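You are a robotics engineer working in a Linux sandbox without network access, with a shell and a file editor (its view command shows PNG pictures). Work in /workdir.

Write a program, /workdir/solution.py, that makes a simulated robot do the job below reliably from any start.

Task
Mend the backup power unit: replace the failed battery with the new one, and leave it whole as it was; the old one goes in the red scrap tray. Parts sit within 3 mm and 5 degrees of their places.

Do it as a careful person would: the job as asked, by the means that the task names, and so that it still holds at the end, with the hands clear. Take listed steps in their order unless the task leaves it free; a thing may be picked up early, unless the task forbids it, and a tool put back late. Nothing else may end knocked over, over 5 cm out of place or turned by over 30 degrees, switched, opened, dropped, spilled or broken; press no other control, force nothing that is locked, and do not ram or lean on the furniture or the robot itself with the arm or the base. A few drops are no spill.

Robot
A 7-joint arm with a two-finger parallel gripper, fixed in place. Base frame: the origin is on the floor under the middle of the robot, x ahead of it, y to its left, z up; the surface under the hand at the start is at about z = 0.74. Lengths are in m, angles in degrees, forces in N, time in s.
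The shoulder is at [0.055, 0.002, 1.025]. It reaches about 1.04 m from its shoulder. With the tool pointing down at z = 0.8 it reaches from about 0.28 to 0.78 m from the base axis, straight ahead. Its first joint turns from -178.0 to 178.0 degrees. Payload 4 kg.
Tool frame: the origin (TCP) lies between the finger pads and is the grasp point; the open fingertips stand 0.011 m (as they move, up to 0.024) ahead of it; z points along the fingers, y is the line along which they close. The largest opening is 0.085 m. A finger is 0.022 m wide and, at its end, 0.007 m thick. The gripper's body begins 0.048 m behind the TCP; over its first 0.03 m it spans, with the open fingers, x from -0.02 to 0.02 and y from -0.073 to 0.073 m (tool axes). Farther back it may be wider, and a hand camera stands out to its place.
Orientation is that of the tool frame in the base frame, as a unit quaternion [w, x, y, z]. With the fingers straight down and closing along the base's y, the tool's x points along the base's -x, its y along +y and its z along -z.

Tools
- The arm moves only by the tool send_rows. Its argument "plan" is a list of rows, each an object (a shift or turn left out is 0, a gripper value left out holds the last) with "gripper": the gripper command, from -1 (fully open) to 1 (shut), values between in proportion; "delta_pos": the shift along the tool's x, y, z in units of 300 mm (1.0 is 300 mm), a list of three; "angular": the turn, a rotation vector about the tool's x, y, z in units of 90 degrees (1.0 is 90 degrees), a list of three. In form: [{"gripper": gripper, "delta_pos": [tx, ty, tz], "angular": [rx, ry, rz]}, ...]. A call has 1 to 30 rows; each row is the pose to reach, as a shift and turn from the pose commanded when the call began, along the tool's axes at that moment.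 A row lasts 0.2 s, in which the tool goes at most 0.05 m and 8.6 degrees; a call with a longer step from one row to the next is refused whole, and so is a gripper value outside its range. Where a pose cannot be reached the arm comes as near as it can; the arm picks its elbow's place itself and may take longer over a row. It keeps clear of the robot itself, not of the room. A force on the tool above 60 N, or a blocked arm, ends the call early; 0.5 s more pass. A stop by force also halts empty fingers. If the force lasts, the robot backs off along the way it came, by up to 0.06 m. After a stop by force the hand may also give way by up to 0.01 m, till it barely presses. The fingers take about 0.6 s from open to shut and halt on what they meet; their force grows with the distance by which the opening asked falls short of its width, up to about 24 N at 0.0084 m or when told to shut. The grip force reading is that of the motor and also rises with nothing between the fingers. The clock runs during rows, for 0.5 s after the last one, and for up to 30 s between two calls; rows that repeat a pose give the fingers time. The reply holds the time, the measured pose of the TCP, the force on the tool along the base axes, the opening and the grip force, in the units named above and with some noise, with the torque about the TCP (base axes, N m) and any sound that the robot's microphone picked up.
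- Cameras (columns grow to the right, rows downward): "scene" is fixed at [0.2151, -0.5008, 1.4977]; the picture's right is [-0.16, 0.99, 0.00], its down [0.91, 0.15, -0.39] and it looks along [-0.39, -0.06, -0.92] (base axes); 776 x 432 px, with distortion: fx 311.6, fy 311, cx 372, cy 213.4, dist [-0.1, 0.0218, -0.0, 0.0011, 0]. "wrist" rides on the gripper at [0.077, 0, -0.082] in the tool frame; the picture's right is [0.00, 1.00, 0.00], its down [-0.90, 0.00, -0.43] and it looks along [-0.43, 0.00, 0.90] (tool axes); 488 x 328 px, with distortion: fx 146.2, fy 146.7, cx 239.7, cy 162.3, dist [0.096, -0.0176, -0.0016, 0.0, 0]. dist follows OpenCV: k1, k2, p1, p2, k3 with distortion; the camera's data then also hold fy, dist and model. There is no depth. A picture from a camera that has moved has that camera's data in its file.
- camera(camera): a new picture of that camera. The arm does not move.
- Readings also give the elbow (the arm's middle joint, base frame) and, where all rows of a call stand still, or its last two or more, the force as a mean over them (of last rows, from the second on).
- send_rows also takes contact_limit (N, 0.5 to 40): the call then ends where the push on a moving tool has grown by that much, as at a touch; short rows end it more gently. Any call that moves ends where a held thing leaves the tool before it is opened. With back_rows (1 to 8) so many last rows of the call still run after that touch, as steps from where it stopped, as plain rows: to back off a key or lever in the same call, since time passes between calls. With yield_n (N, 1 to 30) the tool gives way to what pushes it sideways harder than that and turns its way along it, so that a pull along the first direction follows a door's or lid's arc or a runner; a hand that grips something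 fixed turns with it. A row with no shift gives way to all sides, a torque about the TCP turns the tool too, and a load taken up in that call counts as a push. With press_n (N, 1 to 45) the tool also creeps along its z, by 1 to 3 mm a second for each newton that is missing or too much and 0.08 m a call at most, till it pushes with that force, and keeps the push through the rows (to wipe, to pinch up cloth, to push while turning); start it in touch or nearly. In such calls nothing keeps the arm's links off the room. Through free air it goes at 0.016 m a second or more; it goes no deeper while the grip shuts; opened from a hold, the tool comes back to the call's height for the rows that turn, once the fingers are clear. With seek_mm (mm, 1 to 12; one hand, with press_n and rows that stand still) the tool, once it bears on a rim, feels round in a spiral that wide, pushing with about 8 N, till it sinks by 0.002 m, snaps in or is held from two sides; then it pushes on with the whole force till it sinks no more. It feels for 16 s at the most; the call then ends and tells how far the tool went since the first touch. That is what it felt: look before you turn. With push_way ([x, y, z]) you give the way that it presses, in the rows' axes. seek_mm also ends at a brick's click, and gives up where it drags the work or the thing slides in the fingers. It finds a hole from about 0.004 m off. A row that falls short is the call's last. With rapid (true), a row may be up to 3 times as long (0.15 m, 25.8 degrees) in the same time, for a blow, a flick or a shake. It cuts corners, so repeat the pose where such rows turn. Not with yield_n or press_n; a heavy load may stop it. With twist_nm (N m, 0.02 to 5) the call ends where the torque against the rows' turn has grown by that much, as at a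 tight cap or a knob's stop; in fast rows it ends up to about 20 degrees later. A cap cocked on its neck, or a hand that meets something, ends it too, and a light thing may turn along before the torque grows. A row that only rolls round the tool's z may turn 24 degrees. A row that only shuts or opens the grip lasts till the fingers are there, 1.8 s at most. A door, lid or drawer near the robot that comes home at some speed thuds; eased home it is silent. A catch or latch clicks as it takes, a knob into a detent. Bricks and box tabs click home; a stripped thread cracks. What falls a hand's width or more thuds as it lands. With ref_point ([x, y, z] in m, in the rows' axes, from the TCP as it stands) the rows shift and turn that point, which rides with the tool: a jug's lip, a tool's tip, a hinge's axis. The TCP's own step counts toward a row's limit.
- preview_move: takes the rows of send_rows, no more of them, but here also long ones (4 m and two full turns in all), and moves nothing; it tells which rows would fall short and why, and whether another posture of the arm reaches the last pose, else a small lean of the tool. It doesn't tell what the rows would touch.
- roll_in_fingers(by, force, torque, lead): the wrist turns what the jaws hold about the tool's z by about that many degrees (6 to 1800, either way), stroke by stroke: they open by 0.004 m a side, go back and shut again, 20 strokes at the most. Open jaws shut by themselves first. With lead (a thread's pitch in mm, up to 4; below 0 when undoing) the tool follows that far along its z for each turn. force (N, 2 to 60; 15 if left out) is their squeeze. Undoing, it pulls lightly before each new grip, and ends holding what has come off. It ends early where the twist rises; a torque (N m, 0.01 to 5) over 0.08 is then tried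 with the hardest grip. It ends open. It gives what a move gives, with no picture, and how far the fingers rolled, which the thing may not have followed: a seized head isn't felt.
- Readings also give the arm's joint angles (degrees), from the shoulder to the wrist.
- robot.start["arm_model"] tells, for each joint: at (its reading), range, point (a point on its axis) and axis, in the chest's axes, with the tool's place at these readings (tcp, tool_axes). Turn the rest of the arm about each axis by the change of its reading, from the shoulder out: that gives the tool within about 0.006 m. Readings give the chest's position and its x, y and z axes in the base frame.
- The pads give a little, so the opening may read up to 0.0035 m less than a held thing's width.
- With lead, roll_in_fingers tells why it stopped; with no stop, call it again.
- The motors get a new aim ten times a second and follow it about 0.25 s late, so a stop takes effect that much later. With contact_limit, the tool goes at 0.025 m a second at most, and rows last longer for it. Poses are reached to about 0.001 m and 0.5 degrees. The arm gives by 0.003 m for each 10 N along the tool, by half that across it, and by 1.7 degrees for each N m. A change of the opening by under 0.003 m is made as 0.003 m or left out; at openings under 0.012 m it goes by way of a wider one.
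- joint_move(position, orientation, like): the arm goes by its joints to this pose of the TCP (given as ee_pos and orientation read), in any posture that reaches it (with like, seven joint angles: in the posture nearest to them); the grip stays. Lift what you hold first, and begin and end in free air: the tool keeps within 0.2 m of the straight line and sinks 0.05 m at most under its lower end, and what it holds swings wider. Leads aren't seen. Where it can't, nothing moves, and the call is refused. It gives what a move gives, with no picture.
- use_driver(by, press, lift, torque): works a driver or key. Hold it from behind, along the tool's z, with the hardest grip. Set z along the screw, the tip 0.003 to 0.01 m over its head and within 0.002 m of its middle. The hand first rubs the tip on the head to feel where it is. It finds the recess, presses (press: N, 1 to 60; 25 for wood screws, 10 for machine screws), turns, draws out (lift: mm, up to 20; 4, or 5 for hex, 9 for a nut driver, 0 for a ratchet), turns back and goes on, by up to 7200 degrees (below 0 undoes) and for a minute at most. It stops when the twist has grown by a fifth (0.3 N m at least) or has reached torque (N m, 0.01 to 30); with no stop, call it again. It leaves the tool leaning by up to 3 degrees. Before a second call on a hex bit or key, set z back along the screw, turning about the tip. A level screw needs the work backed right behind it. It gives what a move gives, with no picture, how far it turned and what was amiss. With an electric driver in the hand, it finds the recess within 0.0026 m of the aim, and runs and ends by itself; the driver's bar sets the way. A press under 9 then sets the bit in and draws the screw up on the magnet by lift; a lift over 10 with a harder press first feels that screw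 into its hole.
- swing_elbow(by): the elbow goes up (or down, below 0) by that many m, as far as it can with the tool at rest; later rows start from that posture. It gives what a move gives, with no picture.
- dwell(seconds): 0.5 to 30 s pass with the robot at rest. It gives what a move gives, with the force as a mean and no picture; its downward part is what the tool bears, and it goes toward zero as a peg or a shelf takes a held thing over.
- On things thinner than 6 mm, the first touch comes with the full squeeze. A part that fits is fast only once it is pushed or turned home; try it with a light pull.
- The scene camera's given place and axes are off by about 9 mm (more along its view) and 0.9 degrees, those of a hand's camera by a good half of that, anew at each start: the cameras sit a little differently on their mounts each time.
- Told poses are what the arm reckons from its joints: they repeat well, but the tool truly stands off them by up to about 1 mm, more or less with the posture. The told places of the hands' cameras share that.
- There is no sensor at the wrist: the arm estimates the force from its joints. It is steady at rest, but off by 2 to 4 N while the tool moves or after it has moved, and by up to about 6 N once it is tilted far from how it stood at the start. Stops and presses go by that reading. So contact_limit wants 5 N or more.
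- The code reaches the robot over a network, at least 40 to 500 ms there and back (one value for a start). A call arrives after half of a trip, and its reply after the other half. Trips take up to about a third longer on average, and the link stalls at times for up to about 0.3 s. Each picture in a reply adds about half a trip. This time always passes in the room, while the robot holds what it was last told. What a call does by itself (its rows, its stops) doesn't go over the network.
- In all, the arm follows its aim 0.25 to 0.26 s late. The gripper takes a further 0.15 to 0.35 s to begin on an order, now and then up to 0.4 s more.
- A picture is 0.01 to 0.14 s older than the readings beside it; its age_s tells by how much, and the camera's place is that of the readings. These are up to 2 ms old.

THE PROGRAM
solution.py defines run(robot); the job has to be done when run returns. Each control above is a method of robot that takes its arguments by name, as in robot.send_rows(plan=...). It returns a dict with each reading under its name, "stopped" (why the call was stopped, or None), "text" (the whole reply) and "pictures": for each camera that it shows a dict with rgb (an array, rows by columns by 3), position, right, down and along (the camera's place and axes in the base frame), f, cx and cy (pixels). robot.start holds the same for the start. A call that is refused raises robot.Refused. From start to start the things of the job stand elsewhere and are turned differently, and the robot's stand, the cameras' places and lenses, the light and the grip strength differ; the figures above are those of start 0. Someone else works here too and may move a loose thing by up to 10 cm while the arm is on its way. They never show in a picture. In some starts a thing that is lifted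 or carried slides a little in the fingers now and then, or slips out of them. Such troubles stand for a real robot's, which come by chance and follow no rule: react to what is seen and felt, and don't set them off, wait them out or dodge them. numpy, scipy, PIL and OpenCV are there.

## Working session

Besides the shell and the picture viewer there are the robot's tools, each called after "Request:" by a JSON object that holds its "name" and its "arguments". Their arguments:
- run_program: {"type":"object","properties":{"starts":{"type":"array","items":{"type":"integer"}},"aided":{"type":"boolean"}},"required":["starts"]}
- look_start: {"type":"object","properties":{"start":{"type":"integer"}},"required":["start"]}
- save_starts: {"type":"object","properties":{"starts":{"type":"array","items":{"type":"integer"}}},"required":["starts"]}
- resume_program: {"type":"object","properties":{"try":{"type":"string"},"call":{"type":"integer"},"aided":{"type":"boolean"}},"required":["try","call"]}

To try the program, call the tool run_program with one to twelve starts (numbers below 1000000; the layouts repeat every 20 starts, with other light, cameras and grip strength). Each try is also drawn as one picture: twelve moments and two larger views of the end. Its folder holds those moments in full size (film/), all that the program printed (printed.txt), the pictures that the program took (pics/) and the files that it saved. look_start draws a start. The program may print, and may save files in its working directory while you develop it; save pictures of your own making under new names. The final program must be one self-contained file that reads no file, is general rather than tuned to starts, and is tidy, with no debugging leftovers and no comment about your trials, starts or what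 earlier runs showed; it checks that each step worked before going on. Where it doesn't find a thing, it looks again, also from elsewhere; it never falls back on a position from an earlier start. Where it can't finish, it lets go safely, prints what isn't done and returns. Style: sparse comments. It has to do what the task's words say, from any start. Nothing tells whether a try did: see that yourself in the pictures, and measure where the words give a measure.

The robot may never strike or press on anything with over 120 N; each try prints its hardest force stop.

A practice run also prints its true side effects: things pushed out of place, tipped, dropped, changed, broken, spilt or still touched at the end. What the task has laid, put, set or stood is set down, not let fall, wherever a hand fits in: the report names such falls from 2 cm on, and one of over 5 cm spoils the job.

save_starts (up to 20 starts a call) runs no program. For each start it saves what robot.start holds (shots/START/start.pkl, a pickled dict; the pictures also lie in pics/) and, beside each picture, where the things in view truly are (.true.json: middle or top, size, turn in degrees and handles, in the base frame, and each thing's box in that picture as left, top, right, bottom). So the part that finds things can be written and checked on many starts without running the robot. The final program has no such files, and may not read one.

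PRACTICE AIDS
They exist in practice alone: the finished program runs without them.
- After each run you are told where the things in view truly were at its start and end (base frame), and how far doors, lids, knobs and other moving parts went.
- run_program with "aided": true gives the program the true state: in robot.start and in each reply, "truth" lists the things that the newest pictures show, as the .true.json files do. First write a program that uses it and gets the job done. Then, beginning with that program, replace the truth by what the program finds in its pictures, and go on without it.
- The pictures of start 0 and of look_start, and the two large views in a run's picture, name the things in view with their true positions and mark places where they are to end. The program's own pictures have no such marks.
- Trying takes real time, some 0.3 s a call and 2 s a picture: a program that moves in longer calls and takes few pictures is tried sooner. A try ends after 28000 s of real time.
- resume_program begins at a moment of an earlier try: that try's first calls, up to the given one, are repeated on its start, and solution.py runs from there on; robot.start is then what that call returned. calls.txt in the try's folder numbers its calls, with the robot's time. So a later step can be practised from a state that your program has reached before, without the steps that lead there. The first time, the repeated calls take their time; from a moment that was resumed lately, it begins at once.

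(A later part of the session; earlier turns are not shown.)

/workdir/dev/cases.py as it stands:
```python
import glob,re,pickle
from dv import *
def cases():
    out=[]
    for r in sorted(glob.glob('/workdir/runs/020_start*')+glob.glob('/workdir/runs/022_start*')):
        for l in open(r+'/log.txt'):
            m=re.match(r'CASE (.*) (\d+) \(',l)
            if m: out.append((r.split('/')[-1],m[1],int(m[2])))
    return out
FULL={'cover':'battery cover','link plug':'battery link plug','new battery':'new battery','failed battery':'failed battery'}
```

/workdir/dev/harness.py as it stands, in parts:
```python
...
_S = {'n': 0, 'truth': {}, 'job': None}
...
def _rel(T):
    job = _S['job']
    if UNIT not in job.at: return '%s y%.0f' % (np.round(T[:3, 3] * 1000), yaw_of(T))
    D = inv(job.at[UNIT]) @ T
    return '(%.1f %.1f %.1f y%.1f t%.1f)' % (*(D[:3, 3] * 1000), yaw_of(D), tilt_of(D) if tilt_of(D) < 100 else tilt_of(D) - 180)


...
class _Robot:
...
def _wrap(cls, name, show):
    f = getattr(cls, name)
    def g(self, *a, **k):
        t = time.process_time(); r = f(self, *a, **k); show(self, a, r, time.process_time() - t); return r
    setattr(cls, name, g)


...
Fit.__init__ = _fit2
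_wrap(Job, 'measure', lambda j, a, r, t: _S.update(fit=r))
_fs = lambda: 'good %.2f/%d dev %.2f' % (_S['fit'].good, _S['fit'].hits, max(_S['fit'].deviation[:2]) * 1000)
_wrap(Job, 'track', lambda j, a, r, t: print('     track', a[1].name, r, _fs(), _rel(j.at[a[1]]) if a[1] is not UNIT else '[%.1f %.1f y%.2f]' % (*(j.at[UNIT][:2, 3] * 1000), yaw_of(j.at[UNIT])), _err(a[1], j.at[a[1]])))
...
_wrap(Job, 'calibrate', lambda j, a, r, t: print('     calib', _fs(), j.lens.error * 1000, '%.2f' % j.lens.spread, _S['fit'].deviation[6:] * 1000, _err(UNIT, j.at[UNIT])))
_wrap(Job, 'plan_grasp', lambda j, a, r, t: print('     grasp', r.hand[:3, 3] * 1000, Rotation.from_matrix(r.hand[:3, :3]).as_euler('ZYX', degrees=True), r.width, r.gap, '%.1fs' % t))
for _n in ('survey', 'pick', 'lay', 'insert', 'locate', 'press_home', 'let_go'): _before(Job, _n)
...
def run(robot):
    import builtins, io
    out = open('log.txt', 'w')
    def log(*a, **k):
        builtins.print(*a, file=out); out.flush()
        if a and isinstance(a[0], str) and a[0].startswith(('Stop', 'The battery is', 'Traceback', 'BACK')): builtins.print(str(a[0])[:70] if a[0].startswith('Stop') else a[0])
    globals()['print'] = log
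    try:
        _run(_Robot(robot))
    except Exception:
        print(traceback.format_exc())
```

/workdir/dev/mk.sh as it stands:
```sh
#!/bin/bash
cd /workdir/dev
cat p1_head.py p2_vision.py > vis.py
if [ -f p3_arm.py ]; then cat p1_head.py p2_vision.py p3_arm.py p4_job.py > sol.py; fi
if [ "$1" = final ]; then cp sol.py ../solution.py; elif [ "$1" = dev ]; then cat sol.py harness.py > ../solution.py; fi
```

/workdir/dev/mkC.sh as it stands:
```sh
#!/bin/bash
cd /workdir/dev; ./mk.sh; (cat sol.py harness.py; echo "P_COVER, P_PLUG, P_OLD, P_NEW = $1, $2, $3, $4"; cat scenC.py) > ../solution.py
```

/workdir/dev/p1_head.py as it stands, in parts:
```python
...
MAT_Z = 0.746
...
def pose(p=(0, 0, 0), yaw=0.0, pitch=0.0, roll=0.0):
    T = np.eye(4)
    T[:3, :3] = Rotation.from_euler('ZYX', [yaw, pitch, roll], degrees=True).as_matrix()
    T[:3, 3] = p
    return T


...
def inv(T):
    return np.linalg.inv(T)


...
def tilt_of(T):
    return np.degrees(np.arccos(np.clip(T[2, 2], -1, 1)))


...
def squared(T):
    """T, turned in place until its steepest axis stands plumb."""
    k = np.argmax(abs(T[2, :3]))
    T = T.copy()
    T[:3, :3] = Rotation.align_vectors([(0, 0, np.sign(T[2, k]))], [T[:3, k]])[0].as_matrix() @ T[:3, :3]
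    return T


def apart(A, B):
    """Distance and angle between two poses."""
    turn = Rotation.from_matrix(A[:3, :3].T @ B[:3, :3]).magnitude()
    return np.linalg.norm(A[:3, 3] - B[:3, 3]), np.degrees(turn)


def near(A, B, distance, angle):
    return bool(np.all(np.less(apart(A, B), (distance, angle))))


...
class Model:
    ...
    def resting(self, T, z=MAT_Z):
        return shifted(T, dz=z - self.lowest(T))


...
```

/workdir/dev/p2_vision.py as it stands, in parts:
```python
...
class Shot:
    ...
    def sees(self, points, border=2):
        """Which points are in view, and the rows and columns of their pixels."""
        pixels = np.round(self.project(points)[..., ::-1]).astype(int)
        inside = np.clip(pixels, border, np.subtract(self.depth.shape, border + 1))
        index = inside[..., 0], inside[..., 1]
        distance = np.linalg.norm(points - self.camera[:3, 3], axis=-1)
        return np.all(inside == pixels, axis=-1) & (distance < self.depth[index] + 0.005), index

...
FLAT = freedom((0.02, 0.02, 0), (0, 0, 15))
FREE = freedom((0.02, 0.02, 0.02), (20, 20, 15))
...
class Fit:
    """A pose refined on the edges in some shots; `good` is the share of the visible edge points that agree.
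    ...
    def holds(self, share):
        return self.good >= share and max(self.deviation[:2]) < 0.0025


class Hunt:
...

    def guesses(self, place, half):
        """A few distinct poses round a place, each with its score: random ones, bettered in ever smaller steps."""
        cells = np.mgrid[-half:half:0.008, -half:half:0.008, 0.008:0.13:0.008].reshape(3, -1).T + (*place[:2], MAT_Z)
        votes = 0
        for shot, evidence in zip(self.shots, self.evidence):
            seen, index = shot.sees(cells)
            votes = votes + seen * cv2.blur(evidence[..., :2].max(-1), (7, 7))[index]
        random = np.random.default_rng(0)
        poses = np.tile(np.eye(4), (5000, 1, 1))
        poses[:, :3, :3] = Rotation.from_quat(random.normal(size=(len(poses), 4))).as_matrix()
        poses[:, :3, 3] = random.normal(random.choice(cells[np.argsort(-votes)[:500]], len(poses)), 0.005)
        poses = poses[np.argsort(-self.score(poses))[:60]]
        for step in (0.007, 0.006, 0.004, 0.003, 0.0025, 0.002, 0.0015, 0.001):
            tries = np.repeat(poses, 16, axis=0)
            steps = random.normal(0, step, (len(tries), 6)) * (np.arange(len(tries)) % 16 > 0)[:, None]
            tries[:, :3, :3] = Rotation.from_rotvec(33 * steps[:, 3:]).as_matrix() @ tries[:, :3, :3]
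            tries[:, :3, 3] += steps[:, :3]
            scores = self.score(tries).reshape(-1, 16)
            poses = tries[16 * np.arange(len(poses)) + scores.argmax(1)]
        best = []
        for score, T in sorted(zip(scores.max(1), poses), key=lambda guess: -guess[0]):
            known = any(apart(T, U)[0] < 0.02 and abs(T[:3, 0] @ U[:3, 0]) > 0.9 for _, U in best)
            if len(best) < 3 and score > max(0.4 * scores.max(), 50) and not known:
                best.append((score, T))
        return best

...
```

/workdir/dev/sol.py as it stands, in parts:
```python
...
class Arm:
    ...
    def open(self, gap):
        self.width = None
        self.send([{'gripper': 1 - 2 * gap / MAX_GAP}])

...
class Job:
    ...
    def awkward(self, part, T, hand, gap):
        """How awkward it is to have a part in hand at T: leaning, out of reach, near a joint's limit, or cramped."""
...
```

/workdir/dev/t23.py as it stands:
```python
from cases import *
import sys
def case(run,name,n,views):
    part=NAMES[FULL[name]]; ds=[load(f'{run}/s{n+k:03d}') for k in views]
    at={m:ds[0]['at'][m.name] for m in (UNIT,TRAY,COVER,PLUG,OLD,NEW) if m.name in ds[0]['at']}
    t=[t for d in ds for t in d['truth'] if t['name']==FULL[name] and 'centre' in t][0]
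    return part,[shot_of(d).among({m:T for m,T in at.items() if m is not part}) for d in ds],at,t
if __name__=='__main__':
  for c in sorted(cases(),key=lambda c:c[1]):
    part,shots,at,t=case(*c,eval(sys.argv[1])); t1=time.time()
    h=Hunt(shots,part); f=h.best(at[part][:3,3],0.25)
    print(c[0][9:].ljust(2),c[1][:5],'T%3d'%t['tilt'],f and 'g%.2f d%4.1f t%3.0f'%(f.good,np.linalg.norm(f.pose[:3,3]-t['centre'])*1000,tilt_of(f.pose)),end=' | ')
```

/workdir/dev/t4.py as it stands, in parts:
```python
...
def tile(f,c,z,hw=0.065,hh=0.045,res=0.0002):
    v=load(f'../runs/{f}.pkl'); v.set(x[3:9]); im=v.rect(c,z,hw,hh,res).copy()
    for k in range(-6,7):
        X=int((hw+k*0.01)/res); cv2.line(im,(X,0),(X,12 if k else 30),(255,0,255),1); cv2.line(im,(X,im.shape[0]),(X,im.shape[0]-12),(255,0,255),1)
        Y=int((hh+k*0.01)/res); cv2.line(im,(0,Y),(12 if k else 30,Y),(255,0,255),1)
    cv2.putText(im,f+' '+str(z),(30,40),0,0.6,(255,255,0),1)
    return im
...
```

```bash
cd /workdir/dev; python - <<'E'
s=open('p2_vision.py').read()
a=s.index("    def guesses(self")
s=s[:a]+'''    def clouds(self, place, half):
        """The few clouds of points round a place that have the part's colours from most sides."""
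        cells = np.mgrid[-half:half:0.008, -half:half:0.008, 0.008:0.13:0.008].reshape(3, -1).T + (*place[:2], MAT_Z)
        votes = 0
        for shot, evidence in zip(self.shots, self.evidence):
            seen, index = shot.sees(cells)
            votes = votes + seen * cv2.blur(evidence[..., :2].max(-1), (7, 7))[index]
        cells = cells[np.argsort(-votes)[:np.sum(votes > 0.3 * votes.max())]]
        for _ in range(4):
            if len(cells):
                close = np.linalg.norm(cells - cells[0], axis=1) < 0.075
                yield cells[close][:400]
                cells = cells[~close]

    def guesses(self, cloud):
        """The two best distinct poses in a cloud, with their scores: random ones, bettered in ever smaller steps."""
        random = np.random.default_rng(0)
        poses = np.tile(np.eye(4), (3000, 1, 1))
        poses[:, :3, :3] = Rotation.from_quat(random.normal(size=(len(poses), 4))).as_matrix()
        poses[:, :3, 3] = random.normal(random.choice(cloud, len(poses)), 0.005)
        poses = poses[np.argsort(-self.score(poses))[:40]]
        for step in (0.007, 0.006, 0.004, 0.003, 0.0025, 0.002, 0.0015, 0.001):
            tries = np.repeat(poses, 16, axis=0)
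            steps = random.normal(0, step, (len(tries), 6)) * (np.arange(len(tries)) % 16 > 0)[:, None]
            tries[:, :3, :3] = Rotation.from_rotvec(33 * steps[:, 3:]).as_matrix() @ tries[:, :3, :3]
            tries[:, :3, 3] += steps[:, :3]
            scores = self.score(tries).reshape(-1, 16)
            poses = tries[16 * np.arange(len(poses)) + scores.argmax(1)]
        best, *others = sorted(zip(scores.max(1), poses), key=lambda guess: -guess[0])
        return [best] + [(score, T) for score, T in others
                         if apart(T, best[1])[0] > 0.02 or abs(T[:3, 0] @ best[1][:3, 0]) < 0.9][:1]

    def fits(self, guess, score):
        """Fits from a guess rolled over in all ways that keep most of a score; one flat on the mat gets a bonus."""
        part, body = self.part, pose(self.part.boxes[0, 0])
        for yaw, roll in itertools.product((0,) if part.symmetric else (0, 180), range(0, 360, 45)):
            T = guess @ body @ pose(yaw=yaw, roll=roll) @ inv(body)
            if self.score(T[None])[0] > 0.6 * score:
                yield 0, Fit(self.shots, part, T, FREE)
                flat = part.resting(squared(T))
                if near(T, flat, 0.012, 25):
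                    yield 0.1, Fit(self.shots, part, flat, FLAT)

    def best(self, place, half):
        """The fit round a place that best agrees in edges and colours, or None."""
        groups = [self.guesses(cloud) for cloud in self.clouds(place, half)]
        options, enough = [], max([50] + [0.25 * group[0][0] for group in groups])
        for group in groups:
            score = group[0][0]
            options += [(bonus + fit.good + 0.04 * fit.pose[2, 2] + self.score(fit.pose[None])[0] / score, fit)
                        for _, guess in group if score > enough for bonus, fit in self.fits(guess, score) if fit.holds(0.6)]
        if options:
            most = max(fit.hits for _, fit in options)
            return max(options, key=lambda option: option[0] + 0.2 * option[1].hits / most)[1]


'''
open('p2_vision.py','w').write(s)
E
./mk.sh; export OMP_NUM_THREADS=1; (time python t23.py "(0,1,3,4)" > /tmp/o2 2>&1 &  python t27.py 0 > /tmp/o0 2>&1;  python t27.py 1 > /tmp/o1 2>&1; wait); cat /tmp/o2; echo; cat /tmp/o0 /tmp/o1 | sort -k2,2 | grep "new b" | cut -c1-200
```

```text
0  cover T 69 g0.71 d 0.8 t 69 | 10 cover T 53 g0.99 d 1.5 t 53 | 13 cover T 63 g0.79 d 2.7 t 63 | 15 cover T 67 g0.75 d 0.8 t 67 | 2  cover T 44 g1.00 d 1.5 t 44 | 9  cover T 55 g0.97 d 0.8 t 55 | 0  link  T  1 g0.86 d 0.5 t  2 | 10 link  T 90 g0.85 d 1.9 t 92 | 11 link  T 16 g0.89 d 0.3 t 16 | 12 link  T 16 g0.89 d 2.1 t 16 | 13 link  T 90 g0.86 d 2.5 t 94 | 15 link  T  0 g0.79 d 1.2 t  2 | 2  link  T 90 g0.86 d 0.7 t 91 | 3  link  T179 g0.86 d 1.6 t180 | 5  link  T 86 g0.96 d 0.5 t 87 | 6  link  T  0 g0.88 d 1.1 t  1 | 7  link  T 90 g0.88 d 0.5 t 91 | 9  link  T  0 g0.83 d 1.2 t  1 | 0  new b T 90 g0.94 d 0.7 t 90 | 11 new b T 90 g0.86 d 1.0 t 90 | 13 new b T180 g0.89 d 1.4 t179 | 3  new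 b T 90 g0.95 d 2.0 t 90 | 5  new b T180 g0.95 d 1.7 t180 | 6  new b T 90 g0.64 d 3.5 t 96 | 7  new b T180 g0.99 d 1.4 t180 | 9  new b T 90 g0.90 d 1.0 t 90 | 
0 new b (-151,-6)t90 [w43 L45/45 c0.6/0.7 3s](-250,5)t0 [w43 L0/0 c0.0/0.2 0s]
11 new b (-143,32)t90 [w43 L45/45 c0.6/0.7 3s](-250,85)t0 [w43 L0/0 c0.0/0.2 0s]
13 new b (-201,22)t180 [w43 L45/45 c0.7/0.6 4s](-250,45)t90 [w43 L45/45 c0.6/0.7 3s](-250,5)t0 [w43 L0/0 c0.0/0.2 0s]
3 new b (-126,-78)t90 [w52 L15/15 c4.4/0.1 4s](-250,5)t90 [w52 L45/45 c0.8/0.6 4s](-250,125)t90 [w43 L45/45 c0.6/0.7 3s](-250,5)t0 [w43 L0/0 c0.0/0.2 0s]
5 new b (-209,-20)t180 [w43 L45/45 c0.7/0.6 4s](-200,-35)t90 [w43 L45/45 c0.6/0.7 2s](-250,-35)t0 [w43 L0/0 c0.0/0.2 0s]
6 new b (-123,-19)t90 [w43 L45/45 c0.6/0.7 3s](-250,85)t0 [w43 L0/0 c0.0/0.2 0s]
7 new b (-202,19)t179 [w43 L45/45 c0.7/0.6 4s](-250,45)t90 [w43 L45/45 c0.6/0.7 3s](-250,125)t0 [w43 L0/0 c0.0/0.2 0s]
9 new b (-146,-13)t90 [w43 L45/45 c0.6/0.7 3s](-250,-35)t0 [w43 L0/0 c0.0/0.2 0s]
real	2m40.001s
user	2m31.394s
sys	0m6.835s
```

```bash
cd /workdir/dev; python - <<'E'
s=open('p2_vision.py').read()
s=s.replace('''                yield 0, Fit(self.shots, part, T, FREE)
                flat = part.resting(squared(T))
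                if near(T, flat, 0.012, 25):
''','''                fit = Fit(self.shots, part, T, FREE)
                yield 0, fit
                flat = part.resting(squared(fit.pose))
                if near(fit.pose, flat, 0.012, 25):
''')
open('p2_vision.py','w').write(s)
s=open('harness.py').read()
s=s.replace("_wrap(Job, 'measure', lambda j, a, r, t: _S.update(fit=r))\n","""_wrap(Hunt, 'best', lambda j, a, r, t: _S.update(fit=r or _S['fit']))
def _ferr(m, T):
    if m not in _S['truth'] or _S['truth'][m][2] < _S['n'] - 3: return 'no truth'
    G, tilt, _ = _S['truth'][m]; d = np.linalg.norm(T[:3, 3] - G[:3, 3]) * 1000
    return 'true %s T%d d%.1f%s' % (_rel(G), tilt, d, ' !!!' if d > 4 or abs(tilt - tilt_of(T)) > 12 else '')
_wrap(Job, 'find', lambda j, a, r, t: print('     find', a[1].name, r, '%.1fs' % t, _fs() if r else '', '%s t%.0f' % (_rel(j.at[a[1]]), tilt_of(j.at[a[1]])) if a[1] in j.at else '', _ferr(a[1], j.at.get(a[1], np.eye(4)))))
""")
s=s.replace("print('     grasp', r.hand[:3, 3] * 1000, Rotation.from_matrix(r.hand[:3, :3]).as_euler('ZYX', degrees=True), r.width, r.gap, '%.1fs' % t)","print('     grasp', r.hand[:3, 3] * 1000, _rel(j.at[a[0]] @ r.hand), 'w%.0f/%.0f c%.1f' % (r.width * 1000, r.gap * 1000, j.awkward(a[0], j.at[a[0]], r.hand, r.gap)), r.places.__name__, '%.1fs' % t)")
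s=s.replace("_wrap(Job, 'plan_grasp'","_wrap(Job, 'choose', lambda j, a, r, t: print('     place', _rel(r), 't%.0f' % tilt_of(r), 'c%.1f' % j.awkward(j.held, r, inv(j.grip), j.grasp.gap), '%.1fs' % t))\n_wrap(Job, 'plan_grasp'")
open('harness.py','w').write(s)
E
./mk.sh; cat mkB.sh scenB.py mkC.sh scenC.py
```

```text
#!/bin/bash
cd /workdir/dev; ./mk.sh; (cat sol.py harness.py; echo "P_COVER, P_PLUG, P_OLD, P_NEW = $1, $2, $3, $4"; cat scenB.py) > ../solution.py


# ======== scenario: open the fingers in mid-carry, to exercise the recovery ========
_rng = np.random.default_rng()
_P = {'cover': P_COVER, 'link plug': P_PLUG, 'failed battery': P_OLD, 'new battery': P_NEW}
_send = Arm.send
def _send2(self, plan, end=None, **options):
    job = _S['job']
    if self.width and job.held and end is not None and not options and np.linalg.norm(end[:2, 3] - self.aim[:2, 3]) > 0.06 and _rng.random() < _P[job.held.name]:
        _P[job.held.name] *= 0.6
        over = [i for i, row in enumerate(plan) if UNIT.distance(job.at[UNIT], at_height(self.aim @ pose(np.array(row['delta_pos']) * 0.3), MAT_Z + 0.07)[None, :3, 3]) < 0.05]
        if over:
            k = max(int(_rng.choice(over)) - 1, 0)
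            rows = [dict(r) for r in plan[:k + 3]]
            for r in rows[k:]: r['gripper'] = 1 - 2 * min(self.width + 0.02, MAX_GAP) / MAX_GAP
            self.width = None
            _send(self, rows); self.aim = self.tool
            reply = job.robot.camera(camera='wrist')
            if _S['truth'][job.held][2] == _S['n']: print('DROP', job.held.name, _rel(_S['truth'][job.held][0]), 'tilt', _S['truth'][job.held][1], 'shot', _S['n'])
            else: print('DROP', job.held.name, 'unseen', 'shot', _S['n'])
            raise Lost('dropped')
    return _send(self, plan, end, **options)
Arm.send = _send2
#!/bin/bash
cd /workdir/dev; ./mk.sh; (cat sol.py harness.py; echo "P_COVER, P_PLUG, P_OLD, P_NEW = $1, $2, $3, $4"; cat scenC.py) > ../solution.py


# ======== scenario: open the fingers at any moment of a carry, to exercise the recovery ========
_rng = np.random.default_rng()
_P = {'cover': P_COVER, 'link plug': P_PLUG, 'failed battery': P_OLD, 'new battery': P_NEW}
_send = Arm.send
def _send2(self, plan, end=None, **options):
    job = _S['job']
    if self.width and job.held and end is not None and len(plan) > 2 and 'press_n' not in options and _rng.random() < _P[job.held.name] * len(plan) / 45:
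        k = int(_rng.integers(len(plan) - 1))
        T = self.aim @ pose(np.array(plan[k]['delta_pos']) * 0.3) @ job.grip
        floor = (job.at[UNIT] @ job.held.home)[2, 3] + 0.008 if job.in_unit(T) else MAT_Z - job.held.bottom + 0.015
        if T[2, 3] > floor and (job.in_unit(T) or _rng.random() < 0.4):
            _P[job.held.name] *= 0.75
            rows = [dict(r) for r in plan[:k + 2]]
            for r in rows[k:]: r['gripper'] = 1 - 2 * min(self.width + 0.008, MAX_GAP) / MAX_GAP
            self.width = None
            _send(self, rows, **options); self.aim = self.tool
            reply = job.robot.camera(camera='wrist')
            if _S['truth'][job.held][2] == _S['n']: print('DROP', job.held.name, 'from', np.round(apply(inv(job.at[UNIT]), T[:3, 3]) * 1000), 'to', _rel(_S['truth'][job.held][0]), 'tilt', _S['truth'][job.held][1], 'shot', _S['n'])
            else: print('DROP', job.held.name, 'unseen', 'shot', _S['n'])
            raise Lost('dropped')
    return _send(self, plan, end, **options)
Arm.send = _send2
_print = print
```

```bash
cd /workdir/dev; ./mkB.sh 0.3 0.3 0.5 0.6; cat > dig.sh <<'E'
#!/bin/bash
for d in "$@"; do echo "--- $(basename $d) $(grep -o ' t[0-9]* n' $d/log.txt | tail -1)"; grep -E '^[A-Z]|^     (find|place)|turning_places|left the tool' $d/log.txt | grep -v 'left the fingers\|laid down' | grep -v 'place.* t0 c0' | sed 's/^ *//; s/\.[0-9]\([ )]\)/\1/g; s/ dev [0-9.]*//; s/link plug/plug/; s/ battery//; s/Trying again/TA/' | cut -c1-150; done
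E
chmod +x dig.sh
```

```text
(no output)
```

Request:
{"name": "run_program", "arguments": {"starts": [1,2,3,4], "aided": true}}

```text
start 1: the program ran to its end; ended at 62 s after 40 calls; force stops 0; side effects: none; picture: runs/022_start1/film.png
truly, at the start (base frame, m): new battery middle [0.056, -0.552, 0.772], turned 106.0 degrees; battery cover middle [0.249, -0.535, 0.83], turned -180.0 degrees; red scrap tray top [0.502, -0.535, 0.75], turned 0.0 degrees; backup power unit middle [0.288, -0.535, 0.784], turned -180.0 degrees; green job board middle [0.27, -0.495, 0.743], turned -180.0 degrees
truly, at the end (base frame, m): new battery middle [0.056, -0.552, 0.772], turned 106.0 degrees; battery link plug middle [0.28, -0.39, 0.757], turned -180.0 degrees; battery cover middle [0.509, -0.401, 0.76], turned 180.0 degrees; failed battery middle [0.248, -0.535, 0.778], turned 180.0 degrees; red scrap tray top [0.502, -0.535, 0.75], turned 0.0 degrees; green job board middle [0.27, -0.495, 0.743], turned 180.0 degrees; backup power unit middle [0.288, -0.535, 0.784], turned 180.0 degrees; red scrap tray middle [0.502, -0.535, 0.758], turned 180.0 degrees; backup power leaflet middle [0.367, -0.825, 0.873], turned 165.0 degrees
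Traceback (most recent call last):
  File "solution.py", line 1398, in run
    _run(_Robot(robot))
    ~~~~^^^^^^^^^^^^^^^
  File "solution.py", line 1288, in run
    step()
    ~~~~^^
  File "solution.py", line 1282, in <lambda>
    ('put the failed battery in the tray', lambda: job.transfer(OLD, job.tray_places)),
                                                   ~~~~~~~~~~~~^^^^^^^^^^^^^^^^^^^^^^
  File "solution.py", line 1252, in transfer
    self.pick(part, places)
    ~~~~~~~~~^^^^^^^^^^^^^^
  File "solution.py", line 1362, in g
    print('==', name, getattr(a[0], 'name', '') if a else ''); return f(self, *a, **k)
                                                                      ~^^^^^^^^^^^^^^^
  File "solution.py", line 1127, in pick
    grasp, seated = self.plan_grasp(part, places), part in self.seated
                    ~~~~~~~~~~~~~~~^^^^^^^^^^^^^^
  File "solution.py", line 1355, in g
    t = time.process_time(); r = f(self, *a, **k); show(self, a, r, time.process_time() - t); return r
                                 ~^^^^^^^^^^^^^^^
  File "solution.py", line 1023, in plan_grasp
    goals[grasp.places] = grasp.places(part)
                          ~~~~~~~~~~~~^^^^^^
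  File "solution.py", line 1082, in tray_places
    return sorted(((70 * np.hypot(x, y), tray @ pose((x, y, 0.004 - part.bottom), flip))
  File "solution.py", line 1082, in <genexpr>
    return sorted(((70 * np.hypot(x, y), tray @ pose((x, y, 0.004 - part.bottom), flip))
                                                                    ^^^^^^^^^^^
AttributeError: 'Part' object has no attribute 'bottom'

start 2: the program ran to its end; ended at 270 s after 130 calls; force stops 0; side effects: none; picture: runs/022_start2/film.png
truly, at the start (base frame, m): new battery middle [0.243, -0.381, 0.772], turned 25.0 degrees; battery cover middle [0.448, -0.308, 0.83], turned -135.0 degrees; red scrap tray top [0.627, -0.129, 0.75], turned 45.0 degrees; red scrap tray middle [0.627, -0.129, 0.758], turned -135.0 degrees
truly, at the end (base frame, m): new battery middle [0.243, -0.381, 0.772], turned 25.0 degrees; battery link plug middle [0.368, -0.185, 0.757], turned 45.0 degrees; battery cover middle [0.36, -0.474, 0.76], turned -135.0 degrees; failed battery middle [0.448, -0.309, 0.778], turned -135.0 degrees; red scrap tray top [0.627, -0.129, 0.75], turned 45.0 degrees; green job board middle [0.435, -0.265, 0.743], turned -135.0 degrees; backup power unit middle [0.476, -0.281, 0.784], turned -135.0 degrees; red scrap tray middle [0.627, -0.129, 0.758], turned -135.0 degrees; backup power leaflet middle [0.692, -0.414, 0.873], turned -139.0 degrees
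Traceback (most recent call last):
  File "solution.py", line 1398, in run
    _run(_Robot(robot))
    ~~~~^^^^^^^^^^^^^^^
  File "solution.py", line 1288, in run
    step()
    ~~~~^^
  File "solution.py", line 1282, in <lambda>
    ('put the failed battery in the tray', lambda: job.transfer(OLD, job.tray_places)),
                                                   ~~~~~~~~~~~~^^^^^^^^^^^^^^^^^^^^^^
  File "solution.py", line 1252, in transfer
    self.pick(part, places)
    ~~~~~~~~~^^^^^^^^^^^^^^
  File "solution.py", line 1362, in g
    print('==', name, getattr(a[0], 'name', '') if a else ''); return f(self, *a, **k)
                                                                      ~^^^^^^^^^^^^^^^
  File "solution.py", line 1127, in pick
    grasp, seated = self.plan_grasp(part, places), part in self.seated
                    ~~~~~~~~~~~~~~~^^^^^^^^^^^^^^
  File "solution.py", line 1355, in g
    t = time.process_time(); r = f(self, *a, **k); show(self, a, r, time.process_time() - t); return r
                                 ~^^^^^^^^^^^^^^^
  File "solution.py", line 1023, in plan_grasp
    goals[grasp.places] = grasp.places(part)
                          ~~~~~~~~~~~~^^^^^^
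  File "solution.py", line 1082, in tray_places
    return sorted(((70 * np.hypot(x, y), tray @ pose((x, y, 0.004 - part.bottom), flip))
  File "solution.py", line 1082, in <genexpr>
    return sorted(((70 * np.hypot(x, y), tray @ pose((x, y, 0.004 - part.bottom), flip))
                                                                    ^^^^^^^^^^^
AttributeError: 'Part' object has no attribute 'bottom'

start 3: the program ran to its end; ended at 103 s after 60 calls; force stops 0; side effects: none; picture: runs/022_start3/film.png
truly, at the start (base frame, m): new battery middle [0.291, -0.332, 0.772], turned -75.0 degrees; battery cover middle [0.413, -0.273, 0.83], turned -135.0 degrees; red scrap tray top [0.592, -0.094, 0.75], turned 45.0 degrees; backup power unit middle [0.44, -0.246, 0.784], turned -135.0 degrees; green job board middle [0.399, -0.23, 0.743], turned -135.0 degrees; red scrap tray middle [0.592, -0.094, 0.758], turned -135.0 degrees; backup power leaflet middle [0.721, -0.409, 0.873], turned -124.0 degrees
truly, at the end (base frame, m): new battery middle [0.291, -0.332, 0.772], turned -75.0 degrees; battery link plug middle [0.36, -0.12, 0.757], turned -135.0 degrees; battery cover middle [0.198, -0.483, 0.76], turned -135.0 degrees; failed battery middle [0.412, -0.274, 0.778], turned -135.0 degrees; red scrap tray top [0.592, -0.094, 0.75], turned 45.0 degrees; backup power unit middle [0.44, -0.246, 0.784], turned -135.0 degrees; green job board middle [0.399, -0.23, 0.743], turned -135.0 degrees; red scrap tray middle [0.592, -0.094, 0.758], turned -135.0 degrees
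Traceback (most recent call last):
  File "solution.py", line 1398, in run
    _run(_Robot(robot))
    ~~~~^^^^^^^^^^^^^^^
  File "solution.py", line 1288, in run
    step()
    ~~~~^^
  File "solution.py", line 1282, in <lambda>
    ('put the failed battery in the tray', lambda: job.transfer(OLD, job.tray_places)),
                                                   ~~~~~~~~~~~~^^^^^^^^^^^^^^^^^^^^^^
  File "solution.py", line 1252, in transfer
    self.pick(part, places)
    ~~~~~~~~~^^^^^^^^^^^^^^
  File "solution.py", line 1362, in g
    print('==', name, getattr(a[0], 'name', '') if a else ''); return f(self, *a, **k)
                                                                      ~^^^^^^^^^^^^^^^
  File "solution.py", line 1127, in pick
    grasp, seated = self.plan_grasp(part, places), part in self.seated
                    ~~~~~~~~~~~~~~~^^^^^^^^^^^^^^
  File "solution.py", line 1355, in g
    t = time.process_time(); r = f(self, *a, **k); show(self, a, r, time.process_time() - t); return r
                                 ~^^^^^^^^^^^^^^^
  File "solution.py", line 1023, in plan_grasp
    goals[grasp.places] = grasp.places(part)
                          ~~~~~~~~~~~~^^^^^^
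  File "solution.py", line 1082, in tray_places
    return sorted(((70 * np.hypot(x, y), tray @ pose((x, y, 0.004 - part.bottom), flip))
  File "solution.py", line 1082, in <genexpr>
    return sorted(((70 * np.hypot(x, y), tray @ pose((x, y, 0.004 - part.bottom), flip))
                                                                    ^^^^^^^^^^^
AttributeError: 'Part' object has no attribute 'bottom'

start 4: the program ran to its end; ended at 114 s after 56 calls; force stops 0; side effects: none; picture: runs/022_start4/film.png
truly, at the start (base frame, m): new battery middle [0.046, -0.684, 0.772], turned 12.0 degrees; battery cover middle [0.249, -0.635, 0.83], turned -180.0 degrees; red scrap tray top [0.502, -0.635, 0.75], turned 0.0 degrees; green job board middle [0.27, -0.595, 0.743], turned -180.0 degrees; backup power unit middle [0.288, -0.635, 0.784], turned -180.0 degrees
truly, at the end (base frame, m): new battery middle [0.046, -0.684, 0.772], turned 12.0 degrees; battery link plug middle [0.282, -0.491, 0.757], turned -179.0 degrees; battery cover middle [0.51, -0.501, 0.76], turned -180.0 degrees; failed battery middle [0.248, -0.635, 0.778], turned -180.0 degrees; red scrap tray top [0.502, -0.635, 0.75], turned 0.0 degrees; green job board middle [0.27, -0.595, 0.743], turned 180.0 degrees; backup power unit middle [0.288, -0.635, 0.784], turned -180.0 degrees; red scrap tray middle [0.502, -0.635, 0.758], turned 180.0 degrees; backup power leaflet middle [0.273, -0.916, 0.873], turned 168.0 degrees
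Traceback (most recent call last):
  File "solution.py", line 1398, in run
    _run(_Robot(robot))
    ~~~~^^^^^^^^^^^^^^^
  File "solution.py", line 1288, in run
    step()
    ~~~~^^
  File "solution.py", line 1282, in <lambda>
    ('put the failed battery in the tray', lambda: job.transfer(OLD, job.tray_places)),
                                                   ~~~~~~~~~~~~^^^^^^^^^^^^^^^^^^^^^^
  File "solution.py", line 1252, in transfer
    self.pick(part, places)
    ~~~~~~~~~^^^^^^^^^^^^^^
  File "solution.py", line 1362, in g
    print('==', name, getattr(a[0], 'name', '') if a else ''); return f(self, *a, **k)
                                                                      ~^^^^^^^^^^^^^^^
  File "solution.py", line 1127, in pick
    grasp, seated = self.plan_grasp(part, places), part in self.seated
                    ~~~~~~~~~~~~~~~^^^^^^^^^^^^^^
  File "solution.py", line 1355, in g
    t = time.process_time(); r = f(self, *a, **k); show(self, a, r, time.process_time() - t); return r
                                 ~^^^^^^^^^^^^^^^
  File "solution.py", line 1023, in plan_grasp
    goals[grasp.places] = grasp.places(part)
                          ~~~~~~~~~~~~^^^^^^
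  File "solution.py", line 1082, in tray_places
    return sorted(((70 * np.hypot(x, y), tray @ pose((x, y, 0.004 - part.bottom), flip))
  File "solution.py", line 1082, in <genexpr>
    return sorted(((70 * np.hypot(x, y), tray @ pose((x, y, 0.004 - part.bottom), flip))
                                                                    ^^^^^^^^^^^
AttributeError: 'Part' object has no attribute 'bottom'
```

```bash
cd /workdir/dev; python - <<'E'
s=open('p4_job.py').read()
s=s.replace("tray @ pose((x, y, 0.004 - part.bottom), flip))","part.resting(tray @ pose((x, y, 0), flip), MAT_Z + 0.004))")
open('p4_job.py','w').write(s)
s=open('harness.py').read()
s=s.replace("print(traceback.format_exc())","print('Traceback ' + '|'.join(l.strip() for l in traceback.format_exc().split('\\n')[-7:] if '^' not in l and '~' not in l))")
open('harness.py','w').write(s)
E
./mk.sh; grep -n "bottom\|\.face\b\|crossed\|roll_of\|patch_z\|\.free\b\|topples\|\.width" sol.py | cut -c1-140; python -m pyflakes sol.py; ./dig.sh ../runs/022_* | grep -v '^Traceback\|^Attr'
```

```text
643:        self.robot, self.width = robot, None
669:        if self.width and ('left the tool' in str(stopped) or not self.grips(self.width)):
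670:            self.width = None
771:        self.width = None
779:            self.width = width
780:        return self.width is not None
1136:        if not self.arm.close_on(grasp.width):
1270:            if self.held and self.arm.width:
--- 022_start1  t62 n
--- 022_start2  t270 n
DROP cover (-86 -22 64 y-175 t0) tilt 65 shot 7
find cover True 5.0s good 0.84/66 (-85 -23 64 y5 t64) t65 true (-86 -22 64 y-175 t0) T65 d1.4
DROP plug (35 134 11 y-92 t0) tilt 180 shot 16
find plug True 2.6s good 0.89/99 (36 133 11 y-92 t-0) t180 true (35 134 11 y-92 t0) T180 d0.9
grasp [ 0.    7.67 -6 ] (28 133 18 y177 t-35) w74/85 c1 turning_places 4.4s
place (331 165 11 y-180 t90) t90 c2 1.2s
find plug True 2.5s good 0.93/129 (330 165 11 y-179 t90) t90 true (330 165 11 y-0 t0) T90 d0.5
grasp [ 0.    8.49 10.19] (330 175 19 y90 t-35) w74/85 c0 turning_places 5.3s
place (331 165 11 y-180 t0) t0 c2 1.1s
find plug True 2.4s good 0.94/100 (331 165 11 y180 t0) t0 true (330 165 11 y-0 t0) T0 d0.9
--- 022_start3  t103 n
DROP cover (-85 -24 82 y174 t0) tilt 18 shot 7
find cover True 6.3s good 0.96/147 (-84 -25 82 y-3 t18) t18 true (-85 -24 82 y174 t0) T18 d0.9
--- 022_start4  t114 n
DROP plug (35 30 75 y-92 t0) tilt 10 shot 11
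find plug True 4.8s good 0.91/81 (34 30 75 y-92 t10) t10 true (35 30 75 y-92 t0) T10 d1.0
python3.13: No module named pyflakes
```

```bash
cd /workdir/dev; ./mkB.sh 0.3 0.3 0.5 0.6
```

```text
(no output)
```

Request:
{"name": "run_program", "arguments": {"starts": [5,6,7,8,9,10], "aided": true}}

```text
start 5: the program ran to its end; ended at 458 s after 215 calls; force stops 0; side effects: none; picture: runs/023_start5/film.png
truly, at the start (base frame, m): new battery middle [0.25, -0.424, 0.772], turned -111.0 degrees; battery cover middle [0.448, -0.308, 0.83], turned -135.0 degrees; red scrap tray top [0.627, -0.129, 0.75], turned 45.0 degrees; green job board middle [0.435, -0.265, 0.743], turned -135.0 degrees; backup power unit middle [0.476, -0.281, 0.784], turned -135.0 degrees
truly, at the end (base frame, m): battery cover middle [0.448, -0.308, 0.83], turned -135.0 degrees; failed battery middle [0.628, -0.13, 0.776], turned -135.0 degrees; red scrap tray top [0.627, -0.129, 0.75], turned 45.0 degrees; backup power unit middle [0.476, -0.281, 0.784], turned -135.0 degrees; green job board middle [0.435, -0.265, 0.743], turned -135.0 degrees; red scrap tray middle [0.627, -0.129, 0.758], turned -135.0 degrees; backup power leaflet middle [0.753, -0.408, 0.873], turned -142.0 degrees
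The battery is replaced and the unit is whole again.

start 6: the program ran to its end; ended at 252 s after 135 calls; force stops 0; side effects: none; picture: runs/023_start6/film.png
truly, at the start (base frame, m): new battery middle [0.025, -0.527, 0.772], turned -45.0 degrees; battery cover middle [0.199, -0.485, 0.83], turned -180.0 degrees; red scrap tray top [0.452, -0.485, 0.75], turned 0.0 degrees; backup power unit middle [0.238, -0.485, 0.784], turned -180.0 degrees; green job board middle [0.22, -0.445, 0.743], turned -180.0 degrees; red scrap tray middle [0.452, -0.485, 0.758], turned -180.0 degrees
truly, at the end (base frame, m): battery cover middle [0.199, -0.485, 0.83], turned 180.0 degrees; failed battery middle [0.452, -0.485, 0.776], turned -180.0 degrees; backup power unit middle [0.238, -0.485, 0.784], turned -180.0 degrees; green job board middle [0.22, -0.445, 0.743], turned -180.0 degrees; red scrap tray middle [0.452, -0.485, 0.758], turned 180.0 degrees; backup power leaflet middle [0.28, -0.781, 0.873], turned 171.0 degrees
The battery is replaced and the unit is whole again.

start 7: the program ran to its end; ended at 661 s after 302 calls; force stops 0; side effects: none; picture: runs/023_start7/film.png
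truly, at the start (base frame, m): new battery middle [0.353, -0.429, 0.772], turned 92.0 degrees; battery cover middle [0.448, -0.308, 0.83], turned -135.0 degrees; red scrap tray top [0.627, -0.13, 0.75], turned 45.0 degrees; backup power unit middle [0.475, -0.281, 0.784], turned -135.0 degrees; green job board middle [0.435, -0.265, 0.743], turned -135.0 degrees; red scrap tray middle [0.627, -0.13, 0.758], turned -135.0 degrees
truly, at the end (base frame, m): battery cover middle [0.448, -0.309, 0.83], turned -135.0 degrees; failed battery middle [0.627, -0.129, 0.776], turned -135.0 degrees; red scrap tray top [0.627, -0.13, 0.75], turned 45.0 degrees; backup power unit middle [0.476, -0.281, 0.784], turned -135.0 degrees; green job board middle [0.435, -0.265, 0.743], turned -135.0 degrees; red scrap tray middle [0.627, -0.13, 0.758], turned -135.0 degrees; backup power leaflet middle [0.744, -0.436, 0.873], turned -137.0 degrees
The battery is replaced and the unit is whole again.

start 8: the program ran to its end; ended at 333 s after 141 calls; force stops 0; side effects: none; picture: runs/023_start8/film.png
truly, at the start (base frame, m): new battery middle [0.415, -0.579, 0.772], turned -66.0 degrees; battery cover middle [0.554, -0.414, 0.83], turned -135.0 degrees; red scrap tray top [0.733, -0.236, 0.75], turned 45.0 degrees; red scrap tray middle [0.733, -0.236, 0.758], turned -135.0 degrees
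truly, at the end (base frame, m): new battery middle [0.415, -0.579, 0.772], turned -66.0 degrees; battery link plug middle [0.39, -0.373, 0.757], turned -135.0 degrees; battery cover middle [0.503, -0.276, 0.76], turned -135.0 degrees; failed battery middle [0.549, -0.417, 0.802], turned -135.0 degrees; red scrap tray top [0.733, -0.236, 0.75], turned 45.0 degrees; red scrap tray middle [0.733, -0.236, 0.758], turned -135.0 degrees; backup power unit middle [0.581, -0.387, 0.784], turned -135.0 degrees; green job board middle [0.541, -0.371, 0.743], turned -135.0 degrees; backup power leaflet middle [0.746, -0.607, 0.873], turned -138.0 degrees
Stopped: the failed battery is nowhere to be seen. Not done: put the f

start 9: the program ran to its end; ended at 350 s after 158 calls; force stops 0; side effects: none; picture: runs/023_start9/film.png
truly, at the start (base frame, m): new battery middle [0.247, -0.417, 0.772], turned 77.0 degrees; battery cover middle [0.448, -0.308, 0.83], turned -135.0 degrees; red scrap tray top [0.627, -0.13, 0.75], turned 45.0 degrees; red scrap tray middle [0.627, -0.13, 0.758], turned -135.0 degrees; backup power unit middle [0.475, -0.281, 0.784], turned -135.0 degrees; green job board middle [0.435, -0.265, 0.743], turned -135.0 degrees
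truly, at the end (base frame, m): new battery middle [0.247, -0.417, 0.772], turned 77.0 degrees; battery link plug middle [0.362, -0.43, 0.757], turned -135.0 degrees; battery cover middle [0.375, -0.206, 0.76], turned -135.0 degrees; failed battery middle [0.443, -0.31, 0.802], turned -135.0 degrees; red scrap tray top [0.627, -0.13, 0.75], turned 45.0 degrees; red scrap tray middle [0.627, -0.13, 0.758], turned -135.0 degrees; backup power unit middle [0.475, -0.281, 0.784], turned -135.0 degrees; green job board middle [0.435, -0.265, 0.743], turned -135.0 degrees; backup power leaflet middle [0.648, -0.498, 0.873], turned -141.0 degrees
Stopped: the failed battery is nowhere to be seen. Not done: put the f

start 10: the program ran to its end; ended at 719 s after 311 calls; force stops 0; side effects: none; picture: runs/023_start10/film.png
truly, at the start (base frame, m): new battery middle [0.341, -0.513, 0.772], turned 97.0 degrees; battery cover middle [0.484, -0.414, 0.83], turned -135.0 degrees; red scrap tray top [0.663, -0.236, 0.75], turned 45.0 degrees; green job board middle [0.47, -0.371, 0.743], turned -135.0 degrees; backup power unit middle [0.511, -0.387, 0.784], turned -135.0 degrees
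truly, at the end (base frame, m): battery cover middle [0.484, -0.414, 0.83], turned -135.0 degrees; failed battery middle [0.662, -0.236, 0.776], turned -135.0 degrees; red scrap tray top [0.663, -0.236, 0.75], turned 45.0 degrees; backup power unit middle [0.511, -0.387, 0.784], turned -135.0 degrees; green job board middle [0.47, -0.371, 0.743], turned -135.0 degrees; backup power leaflet middle [0.74, -0.507, 0.873], turned -134.0 degrees; red scrap tray middle [0.663, -0.236, 0.758], turned -135.0 degrees
The battery is replaced and the unit is whole again.
```

```bash
cd /workdir/dev; ./dig.sh ../runs/023_*
```

```text
--- 023_start10  t719 n
DROP new (-15 15 61 y-89 t0) tilt 90 shot 20
find new True 11.0s good 0.62/43 (-16 14 60 y-29 t89) t90 true (-15 15 61 y-89 t0) T90 d1.1
grasp [-27   -3.65  -0.  ] (-16 25 86 y-89 t-5) w52/66 c0 turning_places 4.6s
place (-200 125 48 y-0 t90) t90 c0 2.5s
find new True 12.6s good 0.90/60 (-200 123 48 y179 t90) t90 true (-199 123 48 y109 t0) T90 d1.2
grasp [-7.27 -0.    7.27] (-193 123 55 y-0 t-45) w43/57 c0 turning_places 3.2s
TA: the fingers missed the new.
find new True 10.5s good 0.91/60 (-200 123 48 y179 t90) t90 true (-199 123 48 y109 t0) T90 d1.2
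grasp [-7.27 -0.    7.27] (-193 123 55 y179 t-45) w43/57 c0 turning_places 3.2s
TA: the fingers missed the new.
find new True 12.4s good 0.90/60 (-200 124 48 y179 t90) t90 true (-199 123 48 y109 t0) T90 d1.1
grasp [-26.67  -0.     7.27] (-193 124 75 y-0 t-45) w43/57 c0 turning_places 5.1s
find new True 8.2s good 0.94/162 (-251 84 26 y-180 t0) t0 true (-250 85 26 y-179 t0) T0 d0.7
DROP new (-21 15 61 y-89 t0) tilt 90 shot 45
find new False 11.8s  (-32 4 124 y-22 t0) t0 true (-21 15 61 y-89 t0) T90 d65 !!!
find new True 10.8s good 0.64/39 (37 -0 54 y-89 t88) t89 true (-21 15 61 y-89 t0) T90 d60 !!!
grasp [ -0.15 -18    0.  ] (36 -0 72 y-89 t-1) w52/57 c27 turning_places 4.1s
TA: the new is not where the hand came down.
find new False 10.5s  (37 -0 54 y-89 t88) t89 true (-22 15 61 y-89 t0) T90 d62 !!!
find new True 10.0s good 0.61/45 (-24 15 61 y-28 t89) t90 true (-22 15 61 y-89 t0) T90 d1.7
grasp [-35.89  -9.03  -0.  ] (-24 24 96 y-90 t-0) w52/66 c0 turning_places 5.2s
place (-200 125 48 y-0 t90) t90 c0 2.6s
find new True 11.5s good 0.90/60 (-200 124 48 y179 t90) t90 true (-199 123 48 y110 t0) T90 d1.5
grasp [-26.67   0.     7.27] (-193 124 75 y-0 t-45) w43/57 c0 turning_places 5.0s
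find new True 8.5s good 0.97/167 (-250 85 26 y179 t0) t0 true (-249 84 26 y-179 t0) T0 d1.0
The is replaced and the unit is whole again.
--- 023_start5  t458 n
DROP cover (-7 45 90 y-179 t0) tilt 0 shot 7
find cover True 5.8s good 0.95/142 (-7 45 90 y0 t0) t0 true (-7 45 90 y-179 t0) T0 d0.5
DROP new (-133 51 26 y-9 t0) tilt 0 shot 27
find new False 9.7s  (-59 4 124 y6 t0) t0 true (-133 51 26 y-9 t0) T0 d132 !!!
find new True 9.9s good 0.99/168 (-135 50 26 y-9 t0) t0 true (-133 51 26 y-9 t0) T0 d1.6
find new True 9.6s good 1.00/172 (-134 51 26 y-9 t0) t0 true (-133 51 26 y-9 t0) T0 d1.2
DROP plug (25 -0 67 y-89 t0) tilt 40 shot 48
find plug True 3.2s good 0.94/147 (25 -0 67 y-89 t41) t41 true (25 -0 67 y-89 t0) T40 d0.6
grasp [ 0.   15.82 17.33] (25 -0 90 y-179 t-0) w74/85 c0 turning_places 4.6s
find plug True 2.6s good 0.90/88 (-218 -34 11 y-89 t0) t0 true (-217 -34 11 y-90 t0) T0 d1.1
The is replaced and the unit is whole again.
--- 023_start6  t251 n
DROP plug (-34 21 79 y-92 t0) tilt 17 shot 14
find plug True 7.2s good 0.79/79 (-34 21 79 y-93 t17) t18 true (-34 21 79 y-92 t0) T17 d0.8
The is replaced and the unit is whole again.
--- 023_start7  t660 n
DROP cover (-49 1 90 y179 t0) tilt 0 shot 7
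find cover True 6.1s good 0.94/146 (-48 2 90 y0 t0) t0 true (-49 1 90 y179 t0) T0 d1.2
DROP cover (-90 4 84 y-179 t0) tilt 17 shot 14
find cover True 6.4s good 0.84/126 (-89 5 83 y0 t17) t18 true (-90 4 84 y-179 t0) T17 d1.0
DROP plug (29 125 11 y-80 t0) tilt 180 shot 26
find plug True 2.5s good 0.89/91 (30 126 11 y-80 t0) t180 true (29 125 11 y-80 t0) T180 d1.2
grasp [-0.   -9.96 -9.97] (39 128 21 y10 t-35) w74/79 c0 turning_places 5.0s
TA: the fingers missed the plug.
find plug True 2.3s good 0.95/109 (115 136 11 y-78 t0) t180 true (115 135 11 y-79 t0) T180 d1.1
find plug True 2.3s good 0.91/102 (115 136 11 y-79 t0) t180 true (115 135 11 y-79 t0) T180 d1.2
grasp [-0.   -7.67 -6 ] (122 138 18 y11 t-35) w74/85 c1 turning_places 4.7s
place (-268 -35 11 y-90 t90) t90 c1 1.5s
find plug True 2.4s good 0.89/119 (-269 -34 11 y-89 t90) t90 true (-269 -35 11 y98 t0) T90 d1.4
grasp [  0.   -16.68  16.53] (-252 -34 27 y-179 t-45) w74/85 c2 turning_places 7.2s
DROP plug (9 -20 69 y-0 t0) tilt 91 shot 44
find plug True 2.6s good 0.86/109 (9 -20 69 y-8 t92) t92 true (9 -20 69 y-0 t0) T91 d0.8
grasp [  0.02 -19.48   4.25] (9 -15 88 y171 t-2) w14/28 c0 turning_places 7.4s
place (-268 -35 11 y90 t90) t90 c0 1.6s
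find plug True 2.6s good 0.91/114 (-269 -35 11 y90 t90) t90 true (-269 -36 11 y-99 t0) T90 d0.7
grasp [ -0.   -12.28  16.53] (-285 -35 23 y0 t-45) w74/85 c0 turning_places 6.6s
find plug True 3.5s good 0.91/90 (231 165 11 y0 t0) t0 true (232 164 11 y179 t0) T0 d1.4
DROP failed (134 -17 102 y-0 t0) tilt 0 shot 66
find failed True 8.3s good 1.00/119 (134 -16 102 y0 t0) t0 true (134 -17 102 y-0 t0) T0 d1.2
The is replaced and the unit is whole again.
--- 023_start8  t333 n
DROP cover (12 18 90 y179 t0) tilt 0 shot 11
find cover True 6.3s good 0.68/116 (10 17 90 y-0 t0) t0 true (12 18 90 y179 t0) T0 d2.0
DROP failed (-4 2 56 y0 t0) tilt 53 shot 26
find failed False 8.6s  (109 -13 124 y-0 t0) t0 true (-4 2 56 y0 t0) T53 d133 !!!
find failed False 8.4s  (109 -13 124 y-0 t0) t0 true (-4 2 56 y0 t0) T53 d133 !!!
find failed False 8.4s  (109 -13 124 y-0 t0) t0 true (-4 2 56 y0 t0) T53 d133 !!!
find failed False 8.4s  (109 -13 124 y-0 t0) t0 true (-4 2 56 y0 t0) T53 d133 !!!
find failed False 8.7s  (109 -13 124 y-0 t0) t0 true (-4 2 56 y0 t0) T53 d133 !!!
find failed False 8.6s  (109 -13 124 y-0 t0) t0 true (-4 2 56 y0 t0) T53 d133 !!!
find failed False 8.5s  (109 -13 124 y-0 t0) t0 true (-4 2 56 y0 t0) T53 d133 !!!
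find failed False 9.5s  (109 -13 124 y-0 t0) t0 true (-4 2 56 y0 t0) T53 d133 !!!
Stopped: the failed is nowhere to be seen. Not done: put the failed battery in the tray; put the new battery in; put the plug back; put the cover back
--- 023_start9  t350 n
DROP plug (-4 -6 64 y-70 t0) tilt 13 shot 14
find plug True 2.1s good 0.81/76 (-3 -7 63 y-69 t12) t12 true (-4 -6 64 y-70 t0) T13 d0.8
DROP failed (-5 2 56 y0 t0) tilt 51 shot 26
find failed False 8.5s  (96 -15 124 y-0 t0) t0 true (-5 2 56 y0 t0) T51 d124 !!!
find failed False 8.3s  (96 -15 124 y-0 t0) t0 true (-5 2 56 y0 t0) T51 d124 !!!
find failed False 8.2s  (96 -15 124 y-0 t0) t0 true (-5 2 56 y0 t0) T51 d124 !!!
find failed True 8.2s good 0.66/64 (-4 1 55 y-10 t51) t51 true (-5 2 56 y0 t0) T51 d1.6
find failed False 8.7s  (-4 1 55 y-10 t51) t51 true (-5 2 56 y0 t0) T51 d1.6
find failed True 8.8s good 0.60/23 (9 14 65 y-9 t51) t51 true (-5 2 56 y0 t0) T51 d21 !!!
find failed False 9.2s  (9 14 65 y-9 t51) t51 true (-5 2 56 y0 t0) T51 d21 !!!
find failed False 9.1s  (9 14 65 y-9 t51) t51 true (-5 2 56 y0 t0) T51 d21 !!!
find failed False 9.1s  (9 14 65 y-9 t51) t51 true (-5 2 56 y0 t0) T51 d21 !!!
find failed False 9.6s  (9 14 65 y-9 t51) t51 true (-5 2 56 y0 t0) T51 d21 !!!
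Stopped: the failed is nowhere to be seen. Not done: put the failed battery in the tray; put the new battery in; put the plug back; put the cover back
```

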